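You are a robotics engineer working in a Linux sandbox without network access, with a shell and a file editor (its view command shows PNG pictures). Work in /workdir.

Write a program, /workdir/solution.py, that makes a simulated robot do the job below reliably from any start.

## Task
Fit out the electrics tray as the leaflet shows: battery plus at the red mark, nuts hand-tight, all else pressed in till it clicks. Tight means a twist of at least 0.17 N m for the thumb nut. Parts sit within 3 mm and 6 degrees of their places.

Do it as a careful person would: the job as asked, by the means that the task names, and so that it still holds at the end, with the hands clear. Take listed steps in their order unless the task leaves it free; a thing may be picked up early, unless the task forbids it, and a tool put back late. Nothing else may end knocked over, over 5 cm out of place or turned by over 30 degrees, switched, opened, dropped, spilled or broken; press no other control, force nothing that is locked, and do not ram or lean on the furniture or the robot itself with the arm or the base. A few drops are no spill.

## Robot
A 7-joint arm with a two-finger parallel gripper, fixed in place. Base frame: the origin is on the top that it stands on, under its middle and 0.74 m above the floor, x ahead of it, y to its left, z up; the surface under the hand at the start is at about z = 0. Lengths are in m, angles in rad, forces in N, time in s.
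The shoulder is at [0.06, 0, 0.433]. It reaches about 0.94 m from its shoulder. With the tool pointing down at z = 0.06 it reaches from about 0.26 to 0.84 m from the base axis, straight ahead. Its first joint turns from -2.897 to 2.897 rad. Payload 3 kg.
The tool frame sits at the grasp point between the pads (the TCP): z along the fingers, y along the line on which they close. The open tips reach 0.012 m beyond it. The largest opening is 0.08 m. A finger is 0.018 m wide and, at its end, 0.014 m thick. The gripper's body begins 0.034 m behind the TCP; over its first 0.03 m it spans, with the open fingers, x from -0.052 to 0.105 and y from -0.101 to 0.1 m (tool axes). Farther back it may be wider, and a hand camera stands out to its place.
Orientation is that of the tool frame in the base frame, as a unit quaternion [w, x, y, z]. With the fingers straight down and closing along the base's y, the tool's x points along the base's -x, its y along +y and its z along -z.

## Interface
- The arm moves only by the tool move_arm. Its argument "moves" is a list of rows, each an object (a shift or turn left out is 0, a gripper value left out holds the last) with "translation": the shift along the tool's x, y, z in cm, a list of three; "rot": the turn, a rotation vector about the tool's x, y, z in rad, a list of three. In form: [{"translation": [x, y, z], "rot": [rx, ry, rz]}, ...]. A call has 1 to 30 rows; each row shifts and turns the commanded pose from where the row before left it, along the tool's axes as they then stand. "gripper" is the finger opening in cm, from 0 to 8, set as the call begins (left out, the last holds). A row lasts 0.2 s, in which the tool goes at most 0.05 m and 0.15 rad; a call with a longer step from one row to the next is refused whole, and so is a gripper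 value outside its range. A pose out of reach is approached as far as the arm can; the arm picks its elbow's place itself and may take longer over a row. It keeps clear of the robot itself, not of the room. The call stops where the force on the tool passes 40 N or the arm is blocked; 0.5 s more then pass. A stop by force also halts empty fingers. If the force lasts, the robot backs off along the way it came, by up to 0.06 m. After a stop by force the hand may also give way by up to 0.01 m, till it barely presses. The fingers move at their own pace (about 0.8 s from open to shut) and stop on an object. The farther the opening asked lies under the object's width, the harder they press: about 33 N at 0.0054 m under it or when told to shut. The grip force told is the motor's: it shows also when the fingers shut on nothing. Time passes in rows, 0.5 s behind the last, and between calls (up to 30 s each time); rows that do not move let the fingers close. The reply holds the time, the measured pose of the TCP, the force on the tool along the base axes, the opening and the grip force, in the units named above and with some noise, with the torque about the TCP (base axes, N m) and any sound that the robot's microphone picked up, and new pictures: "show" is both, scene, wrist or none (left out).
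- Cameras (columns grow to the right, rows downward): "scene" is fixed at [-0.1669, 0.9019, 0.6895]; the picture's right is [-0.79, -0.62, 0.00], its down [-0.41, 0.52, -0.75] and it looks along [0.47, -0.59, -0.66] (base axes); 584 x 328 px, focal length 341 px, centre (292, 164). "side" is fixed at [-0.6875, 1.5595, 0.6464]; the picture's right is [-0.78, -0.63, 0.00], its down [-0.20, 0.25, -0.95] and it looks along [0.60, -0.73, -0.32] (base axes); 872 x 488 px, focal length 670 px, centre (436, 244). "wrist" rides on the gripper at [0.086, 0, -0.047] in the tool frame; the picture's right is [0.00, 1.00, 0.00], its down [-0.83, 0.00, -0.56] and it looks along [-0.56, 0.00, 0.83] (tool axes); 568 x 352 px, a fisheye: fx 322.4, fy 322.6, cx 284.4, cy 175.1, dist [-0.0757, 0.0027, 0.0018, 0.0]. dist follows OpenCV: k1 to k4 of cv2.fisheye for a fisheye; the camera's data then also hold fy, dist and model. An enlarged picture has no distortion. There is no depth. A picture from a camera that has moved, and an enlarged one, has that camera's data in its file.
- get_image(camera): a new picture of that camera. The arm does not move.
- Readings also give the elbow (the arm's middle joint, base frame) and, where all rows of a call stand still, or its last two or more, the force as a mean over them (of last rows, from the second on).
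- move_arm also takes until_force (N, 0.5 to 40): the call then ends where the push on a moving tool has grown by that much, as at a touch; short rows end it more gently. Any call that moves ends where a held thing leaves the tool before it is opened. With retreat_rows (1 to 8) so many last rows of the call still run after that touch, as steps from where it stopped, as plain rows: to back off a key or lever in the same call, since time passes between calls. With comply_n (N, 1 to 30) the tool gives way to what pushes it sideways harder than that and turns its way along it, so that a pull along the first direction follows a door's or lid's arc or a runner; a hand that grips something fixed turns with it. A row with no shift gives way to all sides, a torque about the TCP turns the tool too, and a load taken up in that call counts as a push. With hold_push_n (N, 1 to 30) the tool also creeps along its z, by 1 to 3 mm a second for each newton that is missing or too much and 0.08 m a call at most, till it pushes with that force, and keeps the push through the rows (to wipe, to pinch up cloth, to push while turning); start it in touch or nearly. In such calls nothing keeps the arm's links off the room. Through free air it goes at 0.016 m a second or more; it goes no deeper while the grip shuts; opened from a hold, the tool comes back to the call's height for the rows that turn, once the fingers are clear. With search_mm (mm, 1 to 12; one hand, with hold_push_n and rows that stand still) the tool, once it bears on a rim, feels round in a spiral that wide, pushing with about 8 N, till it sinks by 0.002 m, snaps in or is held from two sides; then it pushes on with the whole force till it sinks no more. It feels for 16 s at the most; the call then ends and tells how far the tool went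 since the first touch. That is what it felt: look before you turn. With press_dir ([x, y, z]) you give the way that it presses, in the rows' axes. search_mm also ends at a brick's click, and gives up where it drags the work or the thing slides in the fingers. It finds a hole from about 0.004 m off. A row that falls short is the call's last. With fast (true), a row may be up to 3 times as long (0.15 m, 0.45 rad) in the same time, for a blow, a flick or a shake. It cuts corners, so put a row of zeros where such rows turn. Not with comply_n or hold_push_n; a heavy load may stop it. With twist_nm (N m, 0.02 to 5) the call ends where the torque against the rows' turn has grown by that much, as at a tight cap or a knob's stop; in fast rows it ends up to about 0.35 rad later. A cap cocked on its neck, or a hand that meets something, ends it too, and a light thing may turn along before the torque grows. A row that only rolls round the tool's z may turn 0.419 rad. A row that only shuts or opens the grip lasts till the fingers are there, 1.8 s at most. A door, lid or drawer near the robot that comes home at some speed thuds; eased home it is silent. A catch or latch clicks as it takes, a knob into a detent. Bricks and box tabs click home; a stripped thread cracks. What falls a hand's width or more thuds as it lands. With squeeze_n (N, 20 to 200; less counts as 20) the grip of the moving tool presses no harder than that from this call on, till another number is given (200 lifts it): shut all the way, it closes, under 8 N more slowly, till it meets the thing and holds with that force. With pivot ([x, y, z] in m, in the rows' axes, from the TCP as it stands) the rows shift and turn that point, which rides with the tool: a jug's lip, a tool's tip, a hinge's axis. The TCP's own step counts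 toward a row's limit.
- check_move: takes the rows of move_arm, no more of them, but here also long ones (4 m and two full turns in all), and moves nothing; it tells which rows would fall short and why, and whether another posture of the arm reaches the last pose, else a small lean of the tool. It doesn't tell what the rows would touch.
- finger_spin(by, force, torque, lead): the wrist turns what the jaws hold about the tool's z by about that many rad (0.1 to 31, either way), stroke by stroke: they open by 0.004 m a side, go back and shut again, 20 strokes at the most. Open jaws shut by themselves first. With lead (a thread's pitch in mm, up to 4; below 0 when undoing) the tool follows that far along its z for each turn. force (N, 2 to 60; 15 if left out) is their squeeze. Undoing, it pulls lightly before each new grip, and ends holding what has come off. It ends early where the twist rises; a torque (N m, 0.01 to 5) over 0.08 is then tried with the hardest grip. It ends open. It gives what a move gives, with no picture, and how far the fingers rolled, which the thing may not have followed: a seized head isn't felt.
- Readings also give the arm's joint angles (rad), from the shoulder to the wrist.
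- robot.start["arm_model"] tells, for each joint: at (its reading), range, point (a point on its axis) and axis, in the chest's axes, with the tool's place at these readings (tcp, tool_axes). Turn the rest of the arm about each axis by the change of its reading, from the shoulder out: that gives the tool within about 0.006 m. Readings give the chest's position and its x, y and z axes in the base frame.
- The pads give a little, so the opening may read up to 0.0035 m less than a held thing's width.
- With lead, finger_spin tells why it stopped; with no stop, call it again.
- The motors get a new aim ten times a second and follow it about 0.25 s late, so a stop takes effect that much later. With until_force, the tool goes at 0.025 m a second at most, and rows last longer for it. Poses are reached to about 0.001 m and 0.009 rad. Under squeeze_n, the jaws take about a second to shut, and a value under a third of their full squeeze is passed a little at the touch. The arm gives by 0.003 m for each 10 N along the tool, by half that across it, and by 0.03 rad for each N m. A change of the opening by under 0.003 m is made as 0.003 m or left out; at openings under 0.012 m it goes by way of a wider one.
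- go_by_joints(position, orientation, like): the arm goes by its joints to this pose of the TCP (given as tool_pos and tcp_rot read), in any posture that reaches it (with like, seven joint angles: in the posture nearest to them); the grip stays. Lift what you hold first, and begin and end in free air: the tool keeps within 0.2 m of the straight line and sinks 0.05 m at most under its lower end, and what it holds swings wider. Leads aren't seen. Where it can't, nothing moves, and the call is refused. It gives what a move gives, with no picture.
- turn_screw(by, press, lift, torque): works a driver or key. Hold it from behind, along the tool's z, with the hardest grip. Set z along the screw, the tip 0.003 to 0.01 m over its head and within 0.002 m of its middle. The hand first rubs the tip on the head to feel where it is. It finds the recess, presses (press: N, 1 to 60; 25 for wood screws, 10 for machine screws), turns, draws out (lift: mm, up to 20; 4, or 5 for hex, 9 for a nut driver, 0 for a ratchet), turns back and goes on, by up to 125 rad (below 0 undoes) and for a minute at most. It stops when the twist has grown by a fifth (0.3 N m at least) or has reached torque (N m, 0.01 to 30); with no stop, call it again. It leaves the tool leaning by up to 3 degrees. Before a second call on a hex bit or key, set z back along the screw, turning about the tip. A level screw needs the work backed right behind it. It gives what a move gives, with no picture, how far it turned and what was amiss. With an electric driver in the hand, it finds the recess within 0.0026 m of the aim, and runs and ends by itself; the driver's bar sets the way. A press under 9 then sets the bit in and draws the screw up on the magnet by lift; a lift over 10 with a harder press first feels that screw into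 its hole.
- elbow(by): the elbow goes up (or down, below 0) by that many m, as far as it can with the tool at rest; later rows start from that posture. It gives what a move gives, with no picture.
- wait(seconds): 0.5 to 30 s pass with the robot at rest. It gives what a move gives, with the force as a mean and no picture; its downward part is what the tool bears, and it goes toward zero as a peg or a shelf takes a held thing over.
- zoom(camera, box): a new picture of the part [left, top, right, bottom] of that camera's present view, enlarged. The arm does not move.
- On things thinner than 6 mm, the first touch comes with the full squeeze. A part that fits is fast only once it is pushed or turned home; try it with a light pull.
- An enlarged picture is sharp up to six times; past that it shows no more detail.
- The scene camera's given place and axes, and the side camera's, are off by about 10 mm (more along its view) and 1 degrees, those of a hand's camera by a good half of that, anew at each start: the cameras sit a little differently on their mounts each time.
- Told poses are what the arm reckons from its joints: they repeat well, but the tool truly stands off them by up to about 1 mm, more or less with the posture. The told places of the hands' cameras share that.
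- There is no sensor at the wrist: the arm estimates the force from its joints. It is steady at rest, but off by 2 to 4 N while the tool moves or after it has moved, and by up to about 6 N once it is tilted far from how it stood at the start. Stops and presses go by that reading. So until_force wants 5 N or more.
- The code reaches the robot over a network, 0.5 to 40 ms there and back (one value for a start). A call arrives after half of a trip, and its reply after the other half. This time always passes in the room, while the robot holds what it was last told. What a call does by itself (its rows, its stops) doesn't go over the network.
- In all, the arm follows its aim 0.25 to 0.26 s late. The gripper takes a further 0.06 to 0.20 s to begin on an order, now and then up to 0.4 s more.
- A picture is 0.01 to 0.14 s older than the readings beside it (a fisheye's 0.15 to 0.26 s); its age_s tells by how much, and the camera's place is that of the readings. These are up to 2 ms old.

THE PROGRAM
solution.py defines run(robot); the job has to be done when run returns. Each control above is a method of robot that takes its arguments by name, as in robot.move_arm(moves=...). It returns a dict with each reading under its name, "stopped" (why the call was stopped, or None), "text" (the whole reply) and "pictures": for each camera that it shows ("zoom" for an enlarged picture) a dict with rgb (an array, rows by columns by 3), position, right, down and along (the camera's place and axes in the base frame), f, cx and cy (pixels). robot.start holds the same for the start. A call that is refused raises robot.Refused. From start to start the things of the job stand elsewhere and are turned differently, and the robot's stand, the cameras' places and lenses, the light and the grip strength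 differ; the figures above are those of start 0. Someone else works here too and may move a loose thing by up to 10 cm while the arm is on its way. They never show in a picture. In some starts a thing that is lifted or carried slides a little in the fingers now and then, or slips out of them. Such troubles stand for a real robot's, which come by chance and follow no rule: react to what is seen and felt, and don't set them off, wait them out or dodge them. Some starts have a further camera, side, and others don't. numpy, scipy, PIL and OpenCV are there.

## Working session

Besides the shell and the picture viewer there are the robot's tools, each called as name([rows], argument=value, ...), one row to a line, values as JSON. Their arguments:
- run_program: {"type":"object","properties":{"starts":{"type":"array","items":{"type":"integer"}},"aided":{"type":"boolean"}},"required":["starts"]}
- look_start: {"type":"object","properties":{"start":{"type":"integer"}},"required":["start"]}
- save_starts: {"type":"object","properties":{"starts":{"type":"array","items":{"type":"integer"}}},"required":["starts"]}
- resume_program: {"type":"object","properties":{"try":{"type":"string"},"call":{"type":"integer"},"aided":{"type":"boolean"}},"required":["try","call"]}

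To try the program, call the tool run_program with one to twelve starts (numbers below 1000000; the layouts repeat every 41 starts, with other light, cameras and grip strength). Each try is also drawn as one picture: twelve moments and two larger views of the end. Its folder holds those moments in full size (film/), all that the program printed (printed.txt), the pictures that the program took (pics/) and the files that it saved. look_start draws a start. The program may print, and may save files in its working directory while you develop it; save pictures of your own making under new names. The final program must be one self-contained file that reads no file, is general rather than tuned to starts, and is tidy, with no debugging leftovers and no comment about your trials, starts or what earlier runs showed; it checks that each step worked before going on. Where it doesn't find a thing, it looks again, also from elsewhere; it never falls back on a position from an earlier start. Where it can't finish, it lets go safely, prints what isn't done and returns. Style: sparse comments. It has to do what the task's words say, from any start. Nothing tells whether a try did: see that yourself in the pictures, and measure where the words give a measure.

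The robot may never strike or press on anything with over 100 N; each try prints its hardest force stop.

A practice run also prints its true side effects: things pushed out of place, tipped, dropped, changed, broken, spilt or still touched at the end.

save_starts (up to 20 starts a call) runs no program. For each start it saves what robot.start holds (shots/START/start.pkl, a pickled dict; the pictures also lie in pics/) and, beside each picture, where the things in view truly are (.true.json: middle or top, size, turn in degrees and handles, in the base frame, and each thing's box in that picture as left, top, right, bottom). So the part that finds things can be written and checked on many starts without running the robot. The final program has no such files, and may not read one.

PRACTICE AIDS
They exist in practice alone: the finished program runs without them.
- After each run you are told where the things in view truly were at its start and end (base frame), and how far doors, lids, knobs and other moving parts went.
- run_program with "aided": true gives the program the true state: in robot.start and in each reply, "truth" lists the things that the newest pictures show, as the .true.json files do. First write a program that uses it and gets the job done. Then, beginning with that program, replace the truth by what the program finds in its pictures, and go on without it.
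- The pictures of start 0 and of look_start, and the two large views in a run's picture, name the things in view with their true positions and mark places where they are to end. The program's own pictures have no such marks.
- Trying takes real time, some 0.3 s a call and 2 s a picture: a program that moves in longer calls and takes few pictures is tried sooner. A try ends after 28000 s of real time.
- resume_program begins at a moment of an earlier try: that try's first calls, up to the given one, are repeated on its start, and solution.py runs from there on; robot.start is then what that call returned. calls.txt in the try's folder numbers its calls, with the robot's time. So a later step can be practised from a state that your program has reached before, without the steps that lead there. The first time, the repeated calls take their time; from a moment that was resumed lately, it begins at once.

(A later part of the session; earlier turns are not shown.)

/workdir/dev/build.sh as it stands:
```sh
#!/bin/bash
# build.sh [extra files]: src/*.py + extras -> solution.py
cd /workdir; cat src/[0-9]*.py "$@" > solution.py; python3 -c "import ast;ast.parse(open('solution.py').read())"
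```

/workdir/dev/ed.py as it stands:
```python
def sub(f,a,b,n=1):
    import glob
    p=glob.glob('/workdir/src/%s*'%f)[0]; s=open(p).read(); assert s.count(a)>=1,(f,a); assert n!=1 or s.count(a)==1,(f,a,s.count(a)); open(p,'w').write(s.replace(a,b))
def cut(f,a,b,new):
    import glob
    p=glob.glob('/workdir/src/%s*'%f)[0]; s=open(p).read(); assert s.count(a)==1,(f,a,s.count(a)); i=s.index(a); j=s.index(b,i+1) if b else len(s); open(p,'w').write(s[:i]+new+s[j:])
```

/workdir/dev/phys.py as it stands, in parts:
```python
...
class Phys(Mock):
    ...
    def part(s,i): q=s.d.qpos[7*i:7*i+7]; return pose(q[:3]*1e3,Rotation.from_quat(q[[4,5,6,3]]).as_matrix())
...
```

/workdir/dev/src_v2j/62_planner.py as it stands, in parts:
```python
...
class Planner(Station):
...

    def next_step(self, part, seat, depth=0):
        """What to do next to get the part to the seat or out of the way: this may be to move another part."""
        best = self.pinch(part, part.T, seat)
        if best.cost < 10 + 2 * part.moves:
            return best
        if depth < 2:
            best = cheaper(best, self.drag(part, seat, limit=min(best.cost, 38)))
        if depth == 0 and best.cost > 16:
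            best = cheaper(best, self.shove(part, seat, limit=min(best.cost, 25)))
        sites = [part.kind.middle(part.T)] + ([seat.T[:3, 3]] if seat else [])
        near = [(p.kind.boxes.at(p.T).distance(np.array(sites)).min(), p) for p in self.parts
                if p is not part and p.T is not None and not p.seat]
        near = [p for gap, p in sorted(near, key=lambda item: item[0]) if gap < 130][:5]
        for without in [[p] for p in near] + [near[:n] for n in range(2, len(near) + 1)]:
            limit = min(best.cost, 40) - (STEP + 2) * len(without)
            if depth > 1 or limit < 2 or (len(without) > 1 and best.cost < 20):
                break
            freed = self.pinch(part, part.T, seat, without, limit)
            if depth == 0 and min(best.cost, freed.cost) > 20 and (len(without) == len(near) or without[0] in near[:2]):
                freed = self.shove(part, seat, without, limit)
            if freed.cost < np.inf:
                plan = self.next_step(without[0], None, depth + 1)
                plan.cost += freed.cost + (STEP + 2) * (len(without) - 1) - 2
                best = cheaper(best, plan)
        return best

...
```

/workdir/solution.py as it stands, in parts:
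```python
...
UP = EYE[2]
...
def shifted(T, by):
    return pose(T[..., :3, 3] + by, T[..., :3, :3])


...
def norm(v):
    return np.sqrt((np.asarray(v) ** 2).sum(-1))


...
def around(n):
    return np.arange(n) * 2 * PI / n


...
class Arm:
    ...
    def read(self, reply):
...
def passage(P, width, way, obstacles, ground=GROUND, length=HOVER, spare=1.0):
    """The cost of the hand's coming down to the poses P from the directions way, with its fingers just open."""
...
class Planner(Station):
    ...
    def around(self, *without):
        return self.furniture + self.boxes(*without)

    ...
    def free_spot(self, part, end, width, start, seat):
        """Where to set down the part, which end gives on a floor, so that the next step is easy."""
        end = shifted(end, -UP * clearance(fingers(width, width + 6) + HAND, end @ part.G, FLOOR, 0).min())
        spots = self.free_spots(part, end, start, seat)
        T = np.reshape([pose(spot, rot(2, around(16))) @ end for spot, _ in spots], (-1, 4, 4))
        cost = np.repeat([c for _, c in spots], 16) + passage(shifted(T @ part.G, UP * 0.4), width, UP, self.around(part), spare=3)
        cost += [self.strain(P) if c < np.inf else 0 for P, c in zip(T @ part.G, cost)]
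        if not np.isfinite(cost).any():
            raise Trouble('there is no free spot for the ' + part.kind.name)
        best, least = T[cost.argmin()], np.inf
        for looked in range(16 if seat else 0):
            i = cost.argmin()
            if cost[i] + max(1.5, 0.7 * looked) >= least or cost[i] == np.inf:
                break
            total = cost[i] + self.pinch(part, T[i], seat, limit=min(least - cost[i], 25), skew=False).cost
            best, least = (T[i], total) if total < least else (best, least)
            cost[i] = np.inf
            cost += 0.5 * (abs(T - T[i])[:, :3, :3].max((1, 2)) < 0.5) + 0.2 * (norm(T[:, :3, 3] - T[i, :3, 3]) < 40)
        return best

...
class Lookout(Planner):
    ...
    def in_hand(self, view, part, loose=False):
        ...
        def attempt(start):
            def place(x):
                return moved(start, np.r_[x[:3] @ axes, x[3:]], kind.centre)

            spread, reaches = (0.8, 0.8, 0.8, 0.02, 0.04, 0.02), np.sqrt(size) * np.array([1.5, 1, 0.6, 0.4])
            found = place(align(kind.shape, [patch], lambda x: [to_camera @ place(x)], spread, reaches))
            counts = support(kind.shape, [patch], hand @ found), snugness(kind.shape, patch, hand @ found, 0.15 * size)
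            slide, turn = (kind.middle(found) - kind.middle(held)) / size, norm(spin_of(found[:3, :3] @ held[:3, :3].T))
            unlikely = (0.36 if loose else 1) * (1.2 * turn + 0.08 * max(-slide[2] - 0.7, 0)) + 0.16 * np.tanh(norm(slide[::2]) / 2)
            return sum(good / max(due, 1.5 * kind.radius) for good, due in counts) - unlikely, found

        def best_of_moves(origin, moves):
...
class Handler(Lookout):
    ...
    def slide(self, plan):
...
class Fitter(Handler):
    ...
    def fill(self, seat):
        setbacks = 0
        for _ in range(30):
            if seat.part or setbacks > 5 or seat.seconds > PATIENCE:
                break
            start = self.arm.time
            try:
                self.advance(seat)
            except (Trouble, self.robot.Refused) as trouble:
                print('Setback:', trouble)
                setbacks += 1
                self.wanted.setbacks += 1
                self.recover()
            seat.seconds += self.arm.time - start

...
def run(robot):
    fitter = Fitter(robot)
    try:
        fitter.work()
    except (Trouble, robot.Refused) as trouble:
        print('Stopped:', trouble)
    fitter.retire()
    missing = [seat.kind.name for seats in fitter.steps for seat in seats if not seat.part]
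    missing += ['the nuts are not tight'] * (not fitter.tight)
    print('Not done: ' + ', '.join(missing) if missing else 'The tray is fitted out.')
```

```bash
cd /workdir; grep -E '######|next_step|^ *[0-9]+ +[0-9]+ !|  drive|= False' runs/066_start295/log.txt | awk '$2>60 && $2<1900' | cut -c1-150 | sed -e 's/next_step //' | head -120
```

```text
  63   96 <10 A fuse [241.7 -10.   18.9]> [10 A fuse 323] = Plan(3.1 10 A fuse P=[241.7 -10.   37.6]/y-90,t-10 Lever323^0 w5 ) 
 148  225  drive [-49.  -47.9  53.4]/y-91,t-11 [10 A fuse -48] = 0.04 
 160  243 <10 A fuse [179.4 -10.1  18.4]> [10 A fuse 323] = Plan(3.3 10 A fuse P=[181.1 -10.1  36.6]/y-89,t-11 Lever323^0 w5 ) 
 209  319  drive [-50.  -44.5  54.8]/y-269,t-9 [10 A fuse -48] = 19.42 
 219  327  drive [-50.  -44.   53.2]/y89,t-7 [10 A fuse -48] = 20.42 
 226  333  drive [-49.3 -46.3  53.6]/y89,t-12 [10 A fuse -48] = 20.65 
 233  339  drive [-49.7 -43.2  53.5]/y-269,t-6 [10 A fuse -48] = 20.18 
 239  344  drive [-51.  -48.7  55.4]/y-269,t-22 [10 A fuse -48] = 19.30 
 245  349  drive [-48.8 -50.1  55.8]/y89,t-28 [10 A fuse -48] = 18.43 
 251  354  drive [-49.5 -53.3  55.8]/y89,t-29 [10 A fuse -48] = 18.49 
 258  360  drive [-49.5 -46.4  55.4]/y89,t-23 [10 A fuse -48] = 19.29 
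 259  361 = False 
 268  375  drive [-49.3 -47.2  55.8]/y-90,t-23 [10 A fuse -48] = 19.08 
 274  380  drive [-48.8 -46.9  55.9]/y-91,t-23 [10 A fuse -48] = 19.00 
 280  385  drive [-48.9 -45.3  55.9]/y-91,t-22 [10 A fuse -48] = 18.96 
 286  390  drive [-48.8 -47.6  56.1]/y-91,t-22 [10 A fuse -48] = 18.60 
 292  395  drive [-47.6 -46.2  55.9]/y-91,t-22 [10 A fuse -48] = 18.95 
 301  402  drive [-49.9 -44.1  56.6]/y-91,t-28 [10 A fuse -48] = 17.56 
 307  407  drive [-48.6 -41.9  56.2]/y-90,t-28 [10 A fuse -48] = 17.96 
 313  412  drive [-48.6 -46.6  55.8]/y-90,t-28 [10 A fuse -48] = 18.13 
 314  413 = False 
 335  433 <15 A fuse [315.2  41.1  18.5]> [15 A fuse -68] = Plan(8.8 15 A fuse P=[325.3  36.1  37.6]/y-26,t60 Slot-18^2 w5 ) 
 371  491 <15 A fuse [-17.4 -47.   33.9]> [15 A fuse -68] = Plan(2.5 15 A fuse P=[-13.5 -47.   52.4]/y0,t30 Seat-68^0 w19 ) 
 394  525  drive [-63.1 -49.   54.1]/y-179,t1 [15 A fuse -68] = -1.41 
 399  529 ###### [30 A fuse -8] rss 296
 399  529 <30 A fuse [293.   24.7  11.6]> [30 A fuse -8] = Plan(8.7 30 A fuse P=[292.6  18.9  22.6]/y-93,t-5 floor w19 ) 
 424  562 <30 A fuse [-197.9 -137.4    2.5]> [30 A fuse -8] = Plan(3.2 30 A fuse P=[-205.9 -145.4   15.5]/y-134,t45 Slot-98^3 w19 ) 
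 455  602 <30 A fuse [-97.3 -47.7  33.6]> [30 A fuse -8] = Plan(2.6 30 A fuse P=[-93.4 -47.7  51.1]/y-180,t-15 Seat-8^0 w19 ) 
 478  630  drive [-11.5 -48.9  53. ]/y-180,t9 [30 A fuse -8] = -0.45 
 483  634 ###### [20 A fuse -28] rss 296
 483  634 <20 A fuse [404.  108.8   2.5]> [20 A fuse -28] = Plan(5.8 20 A fuse P=[405.  105.4  14.3]/y-254,t0 floor w19 ) 
 505  667 <20 A fuse [438.7 117.8   2.5]> [20 A fuse -28] = Plan(3.2 20 A fuse P=[443.  128.2  15.5]/y67,t45 Slot-98^3 w19 ) 
 521  690 !park Trouble the arm was stopped on its way
 534  699 <20 A fuse [147.  113.2  11.3]> [20 A fuse -28] = Plan(4.9 20 A fuse P=[144.6 121.6  24.5]/y-254,t40 Slot304^5 w19 ) 
 560  724 !pick Trouble the fingers met something beside the 20 A fuse
 570  741 <20 A fuse [147.2 112.7  11.4]> [20 A fuse -28] = Plan(8.3 20 A fuse P=[155.6 115.1  21.6]/y-164,t0 floor w19 ) 
 595  776 <20 A fuse [-197.1 -140.3    2.5]> [20 A fuse -28] = Plan(3.4 20 A fuse P=[-208.4 -140.3   15.5]/y-179,t45 Slot304^3 w19 ) 
 610  796 !park Trouble the arm was stopped on its way
 619  805 <20 A fuse [-263.4  -42.5   11.3]> [20 A fuse -28] = Plan(4.1 20 A fuse P=[-256.2  -47.4   23.8]/y-214,t-20 Slot-98^5 w19 ) 
 644  842 <20 A fuse [-97.8 -47.6  34.1]> [20 A fuse -28] = Plan(2.5 20 A fuse P=[-93.9 -47.6  51.6]/y-180,t-15 Seat-28^0 w19 ) 
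 667  872  drive [-31.9 -49.   52.5]/y-180,t9 [20 A fuse -28] = 0.05 
 672  876 ###### [10 A fuse -48] rss 296
 678  883 ###### [10 A fuse -88] rss 296
 684  890 <10 A fuse [-79.7 -58.7  33.4]> [10 A fuse -88] = Plan(1.4 10 A fuse P=[-86.6 -58.4  50.4]/y-183,t10 Seat-88^0 w19 ) 
 704  914  drive [-93.8 -48.9  53.8]/y-180,t7 [10 A fuse -88] = -3.34 
 712  924  drive [-93.8 -48.1  50.4]/y-180,t5 [10 A fuse -88] = -1.60 
 721  934  drive [-91.1 -48.1  50.5]/y-179,t0 [10 A fuse -88] = -2.29 
 730  944  drive [-95.4 -47.7  49.7]/y-179,t8 [10 A fuse -88] = -1.41 
 739  954  drive [-94. -49.  50.]/y-179,t7 [10 A fuse -88] = -1.46 
 747  964  drive [-93.8 -46.7  50.3]/y-179,t7 [10 A fuse -88] = -1.94 
 757  974  drive [-91.1 -47.9  50.4]/y-179,t7 [10 A fuse -88] = -1.89 
 766  984  drive [-95.7 -47.9  50.5]/y-179,t7 [10 A fuse -88] = -2.44 
 767  986 = False 
 781 1004  drive [-83.9 -48.4  49.5]/y0,t8 [10 A fuse -88] = -1.16 
 792 1016  drive [-84.  -48.3  49.5]/y0,t8 [10 A fuse -88] = -0.96 
 803 1027  drive [-85.6 -48.3  49.6]/y0,t8 [10 A fuse -88] = -0.99 
 827 1055  = False 
 833 1061 <10 A fuse [-94.9 -47.6  37.5]> [10 A fuse -88] = Plan(5.6 10 A fuse P=[-86.2 -47.5  51.1]/y0,t45 Slot304^2 w19 ) 
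 858 1095 = False 
 878 1120 <10 A fuse [-77.1 -48.2  33.6]> [10 A fuse -88] = Plan(4.0 10 A fuse P=[-78.  -48.2  51.9]/y0,t25 Seat-88^0 w19 ) 
 891 1149 !insert Trouble the arm was stopped on its way
 906 1164 <10 A fuse [-59.1 -49.4  33.9]> [10 A fuse -88] = Plan(11.3 10 A fuse P=[-58.8 -48.6  54.8]/y-179,t40 floor w15 SKEW) 
 917 1181 !pick Trouble the fingers missed the 10 A fuse
 923 1189 <10 A fuse [-60.1 -69.9  33.7]> [10 A fuse -88] = Plan(10.2 10 A fuse P=[-62.  -79.6  39.8]/y-100,t60 floor w5 ) 
 946 1227 <10 A fuse [-241.3  -76.8   18.5]> [10 A fuse -88] = Plan(4.8 10 A fuse P=[-236.   -89.7   33.5]/y-67,t60 Seat-88^0 w5 ) 
 966 1259  drive [-90.  -64.5  49.1]/y89,t-32 [10 A fuse -88] = 0.50 
 977 1270  drive [-90.3 -65.4  47.7]/y89,t-35 [10 A fuse -88] = 2.38 
 986 1280  drive [-90.1 -67.   47.9]/y89,t-34 [10 A fuse -88] = 2.53 
 995 1289  drive [-90.1 -65.2  47.9]/y89,t-34 [10 A fuse -88] = 0.01 
1005 1299  drive [-91.  -66.5  47.7]/y89,t-34 [10 A fuse -88] = 2.33 
1016 1309  drive [-89.  -65.9  50.8]/y89,t-16 [10 A fuse -88] = 8.88 
1026 1327  drive [-89.8 -67.9  50.4]/y89,t-16 [10 A fuse -88] = 9.45 
1034 1336  drive [-90.  -63.5  50.8]/y89,t-16 [10 A fuse -88] = -2.23 
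1047 1350 <10 A fuse [-88.1 -44.3  34.5]> [10 A fuse -88] = Plan(1.4 10 A fuse P=[-82.4 -44.4  49.8]/y0,t0 Seat-88^0 w19 ) 
1071 1377  drive [-83.3 -48.2  50.5]/y0,t-1 [10 A fuse -88] = -0.63 
1076 1381 ###### [5 A fuse -108] rss 296
1076 1381 <5 A fuse [344.1  24.8  11.6]> [5 A fuse -108] = Plan(6.5 5 A fuse P=[344.6  23.2  23.6]/y-252,t5 floor w19 ) 
1101 1412 <5 A fuse [438.7 177.3   2.5]> [5 A fuse -108] = Plan(3.1 5 A fuse P=[443.  187.8  15.5]/y67,t45 Slot335^3 w19 ) 
1133 1454 <5 A fuse [334.7 -10.3  18.5]> [5 A fuse -108] = Plan(2.1 5 A fuse P=[333.7 -10.3  36.7]/y0,t-25 Seat-108^0 w19 ) 
1154 1490  drive [-112.8  -48.8   52.8]/y-180,t-10 [5 A fuse -108] = -0.83 
1166 1504 ###### [fuse cover -58] rss 296
1166 1504 <fuse cover [255.  -72.2  19.9]> [fuse cover -58] = Plan(15.6 fuse cover P=[ 255.1 -104.9   34.1]/y-269,t48 push[-0.  32.5  0. ]  
1178 1525 <fuse cover [255.1 -71.9  19.8]> [fuse cover -58] = Plan(15.6 fuse cover P=[ 255.2 -104.7   34. ]/y-269,t48 push[-0.  32.5  0. ]  
1196 1556 !push Trouble the fingers met something beside the fuse cover
1206 1565 <fuse cover [255.  -72.1  19.9]> [fuse cover -58] = Plan(16.4 fuse cover P=[255.  -96.5  40.2]/y-269,t44 push[-0.  32.5  0. ]  ) (
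1223 1596 !push Trouble the fingers met something beside the fuse cover
1233 1605 <fuse cover [255.  -72.1  19.8]> [fuse cover -58] = Plan(16.8 fuse cover P=[165.5 -66.5  24.2]/y-269,t28 push[92.5  0.   0. ]  ) (
1257 1643 <fuse cover [327.7 -89.1  20.1]> [fuse cover -58] = Plan(15.4 fuse cover P=[328.7 -85.4  46.1]/y75,t51 drag->[356.7 -52.4  46.1]/y
1277 1672 <fuse cover [347.  -64.4  19.9]> [fuse cover -58] = Plan(9.9 fuse cover P=[303.1 -45.4  34. ]/y-201,t40 floor w62 SKEW) 
1280 1679 !pick Trouble the arm found no way to a place
1281 1680 <fuse cover [347.  -64.4  19.9]> [fuse cover -58] = Plan(11.8 fuse cover P=[296.  -42.1  38.5]/y-21,t-20 floor w62 SKEW) 
1299 1713 !pick Trouble the arm found no way to a place
1299 1713 <fuse cover [347.  -64.4  19.9]> [fuse cover -58] = Plan(12.2 fuse cover P=[296.  -42.1  38.5]/y-201,t20 floor w62 SKEW) 
1317 1739 !pick Trouble the arm found no way to a place
1317 1739 <fuse cover [347.  -64.4  19.9]> [fuse cover -58] = Plan(13.9 fuse cover P=[346.7 -64.9  46.4]/y-120,t-34 drag->[358.7 -70.9  46.4
1339 1764 <fuse cover [357.1 -69.4  20. ]> [fuse cover -58] = Plan(8.8 fuse cover P=[412.8 -68.6  29.2]/y0,t40 floor w60 SKEW) 
1366 1802  drive [-113.9  -49.1   45.2]/y-179,t40 [fuse cover -58] = 8.65 
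1376 1812  drive [-113.9  -49.2   45.4]/y-179,t40 [fuse cover -58] = 8.51 
1386 1829  drive [-112.6  -49.    45.4]/y-179,t40 [fuse cover -58] = 8.32 
1398 1844  drive [-115.1  -49.2   45.2]/y-179,t40 [fuse cover -58] = -0.34 
1410 1858 <fuse cover [-65.2 -47.9  36.5]> [fuse cover -58] = Plan(0.7 fuse cover P=[-65.2 -47.9  42.7]/y-180,t0 Seat-58^0 w34 ) 
1431 1888  drive [-58.9 -49.   41.8]/y-179,t0 [fuse cover -58] = 0.14 
1436 1893 ###### [relay -100] rss 296
```

```bash
cd /workdir/dev; cat > e.py <<'EOF'
from ed import *
sub('62',"        cost = np.repeat([c for _, c in spots], 16) + passage(shifted(T @ part.G, UP * 0.4), width, UP, self.around(part), spare=3)\n",
"        cost = np.repeat([c for _, c in spots], 16)\n        cost = cost + passage(shifted(T @ part.G, UP * 0.4), width, UP, self.around(part), spare=3)\n")
sub('70',"            unlikely = (0.36 if loose else 1) * (1.2 * turn + 0.08 * max(-slide[2] - 0.7, 0)) + 0.16 * np.tanh(norm(slide[::2]) / 2)\n",
"            unlikely = (0.36 if loose else 1) * (1.2 * turn + 0.08 * max(-slide[2] - 0.7, 0))\n            unlikely += 0.16 * np.tanh(norm(slide[::2]) / 2)\n")
sub('80',"            except (Trouble, self.robot.Refused) as trouble:\n                print('Setback:', trouble)\n                setbacks += 1","            except (Trouble, self.robot.Refused, ValueError) as trouble:\n                print('Setback:', trouble)\n                setbacks += 1")
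sub('90',"    except (Trouble, robot.Refused) as trouble:","    except Exception as trouble:")
EOF
python3 e.py; ./build.sh; cd ..; diff <(cat dev/src_v2j/[0-9]*.py) solution.py; python3 - <<'EOF'
import ast
t=ast.parse(open('/workdir/solution.py').read())
import importlib.util
sp=importlib.util.spec_from_file_location('s','/workdir/solution.py'); m=importlib.util.module_from_spec(sp); sp.loader.exec_module(m); print(m.run)
src=open('/workdir/solution.py').read().split('\n')
for n in ast.walk(t):
    if isinstance(n,(ast.FunctionDef,ast.ClassDef)) and ast.get_docstring(n) and (420<n.lineno<2265): print(n.name,':',ast.get_docstring(n)[:125].replace('\n',' '))
EOF
```

```text
2107c2107,2108
<         cost = np.repeat([c for _, c in spots], 16) + passage(shifted(T @ part.G, UP * 0.4), width, UP, self.around(part), spare=3)
---
>         cost = np.repeat([c for _, c in spots], 16)
>         cost = cost + passage(shifted(T @ part.G, UP * 0.4), width, UP, self.around(part), spare=3)
2507c2508,2509
<             unlikely = (0.36 if loose else 1) * (1.2 * turn + 0.08 * max(-slide[2] - 0.7, 0)) + 0.16 * np.tanh(norm(slide[::2]) / 2)
---
>             unlikely = (0.36 if loose else 1) * (1.2 * turn + 0.08 * max(-slide[2] - 0.7, 0))
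>             unlikely += 0.16 * np.tanh(norm(slide[::2]) / 2)
3091c3093
<             except (Trouble, self.robot.Refused) as trouble:
---
>             except (Trouble, self.robot.Refused, ValueError) as trouble:
3171c3173
<     except (Trouble, robot.Refused) as trouble:
---
>     except Exception as trouble:
<function run at 0x7f08447fe5c0>
Shape : Sample points on the edges and faces of boxes and turned solids.  Toned samples have the thing's own colour, the others its a
View : Enlarged wrist pictures from one place, joined into one pinhole picture.
tone : Above zero where a white-balanced picture has the colour.
Patch : The piece of a view round one thing, at a fixed number of mm to a pixel.
align : Adjusts the numbers x, each expected within its spread, till the shape's edges meet the pictures'.  place(x) gives the shape'
support : How much of the shape the pictures confirm at this pose, and how much of it should show.
off_colour : Whether the faces that show are clearly nearer to another colour of the wheel.
snugness : How much of the shape's edges lies within the tolerance of the picture's, and how much should show.
tray_candidates : Likely poses of the tray in a view from high above, best first.
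tray_in : The tray's pose near T in one view, and the share of its edges that the picture confirms.
frame_of : The level frame that goes with a pose of the tray.
leaflet_in : The room that the leaflet takes up, by its foot and its sides.
Kind : A sort of part. Its fold tells how many turns about its z axis look alike; 0 is round.
Find : A pose of a part, and how well the pictures bear it out.
ground_level : The height of the floor, or of a broad and level thing on it, under each point.
level_with : T turned onto the nearest face that the part can rest on, and the angle that this takes.
settle : The best pose near T: free, or at rest on a face.
colour_votes : How much of the part's colour the views show round each point.
best_few : The best-supported combinations of a rotation and a place for the part's middle.
search_among : The best pose of a part that rests on one of the places or leans with its middle at one of the middles.
search_by_outline : Tries resting poses all over the region, whatever the colours.
search : The best pose of a part of this kind in the region, or None.
Station : The arm and its camera at the bench.
pinches : Lines to close the fingers on: the line, the normal of the faces that it meets, and the skew between them.
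Grips : Ways to pinch a part that lies at T: the tool's poses in the part's frame (G) and in the board's (P).
passage : The cost of the hand's coming down to the poses P from the directions way, with its fingers just open.
cheapest : The index with the least cost once the extra costs, which are slow to reckon, are added; and that cost.
Seat : A place that takes a part from above. The part is clear of it while its foot is over entry.
Slot : An empty holder, or a gap between sockets, that keeps a fuse upright while the hand takes a new grip.
Lever : Where the blades of a fuse get behind another that lies in a pocket.
levers : The places behind a fuse that lies in a pocket: how good each is, its pose, and how far ahead the wall is.
Part : T is None while the part is lost or held. A sure part can be reached for without a closer look.
Plan : A pinch (the tool at P, coming from the direction way) and the pose that the part ends in; or a push.
rest_poses : For each grip, the ways to set the part on a floor, and how far each is from ready to be fitted.  The last three ways are to 
fingertips : Poses and openings in which the end of one finger, or of both, bears on a point; and how unsure each is.
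Slides : The shifts and turns along the floor that a fingertip can give a part, as cells of a lattice, and their costs.
Planner : Works out the next step for a part. Its goal is the seat, a slot, or a floor (None).
leaflet : The seats, step by step.
turned : A solid of revolution; the profile lists (diameter, z) from the foot up.
seen_from : Which samples show from the eye (or from each of several), and which lie on the outline.
pixel : Pixels of points that are given in the camera's frame.
plan : The picture laid flat on the level z, and where it is valid.
outline : Camera-frame points, outward picture normals and weights of samples; M takes the shape to the camera.
marks : For each edge sample that shows, the nearest good edge along its normal.
edges : Maps of edges by direction, spread over r pixels: plain ones, and ones where the tone falls.
evidence : Maps, in hundredths, for plain edges, for the outline and for colours; slack is the leeway in mm.
sweep : The evidence for every pose at every shift.
span : The part's ends along a line in its frame; the bar is spanned lengthwise at its block.
posture : The easiest clear posture at T from which the other poses can be reached, and its strain.
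gaps : The room round the hand and round the arm's links in each posture.
hazard : The cost of swinging between two postures: for passing close to things, and for carrying a load high.
aside : The nearest posture level with q from which the hand can rise.
above : The posture straight over q, as little higher as gives the hand room to swing, and how much higher it is.
route : The postures on the way to q, which is as low as is safe and has none of the barred legs.
travel : Goes through free air to T, which the posture q reaches.
shoot : A view that takes in the points, with pixels of at most about grain mm.
relate : Sets the view right by the bench's edges in it; returns the correction.
viewpoint : A clear pose from which the camera sees the target from about this bearing and slant.
set_board : T is the board's pose in the robot's frame.
survey : Views of a band along the table, from both sides.
calibrate : Finds the camera's true place on the hand and the board's on the table; returns a survey.
access : The cost of getting the fingers into these grips, from above or else along their length.
poses : For each grip, the poses in which to let go of the part, and their costs.
miss : How far a part at T is from sitting here: sideways, upwards and by turn.
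takes : Whether a part at T has entered far enough to be pressed home.
arc : The way of the blades' tips as they tip the fuse up against the wall.
centred : The grip as the fingers have it: they have some play on the hand, and go with the part.
spread : The least cost of getting from a source to each cell, and the cell before it on that way.
some : An even sample of the cells, of those under a cost if one is given.
strain : The cost of a pose of the tool: for the arm's posture, and for being like one that has failed.
good_slots : The best free slots for a fuse, each with the cost of going on from there to the seat.
goals : The goals that lead towards the seat, and what is left to do after each.
goal_costs : The part's end poses for each grip; their first costs; and the slower costs of room and of the arm's strain.
choose : The best pairing of a grip with one of the part's poses at the goal.
pinch : The best way to take the part from T towards the seat, or out of the way if there is no seat.
ending : Where to take the part that is held.
free_spots : Places on a floor with room for the part, apart from each other, and their costs.
free_spot : Where to set down the part, which end gives on a floor, so that the next step is easy.
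shove : The best push with shut fingers that brings the part to where it can be pinched.
cramp : A rough measure of how hard it is to pinch the part at each of the poses.
drag : The best slide to where the part can be pinched, or at least towards such a place.
make_way : A slide that leaves more room for a lever behind a fuse in a pocket, if it needs that.
next_step : What to do next to get the part to the seat or out of the way: this may be to move another part.
clearing : The last resort: to take away the nearest thing, even one that is plugged in.
```

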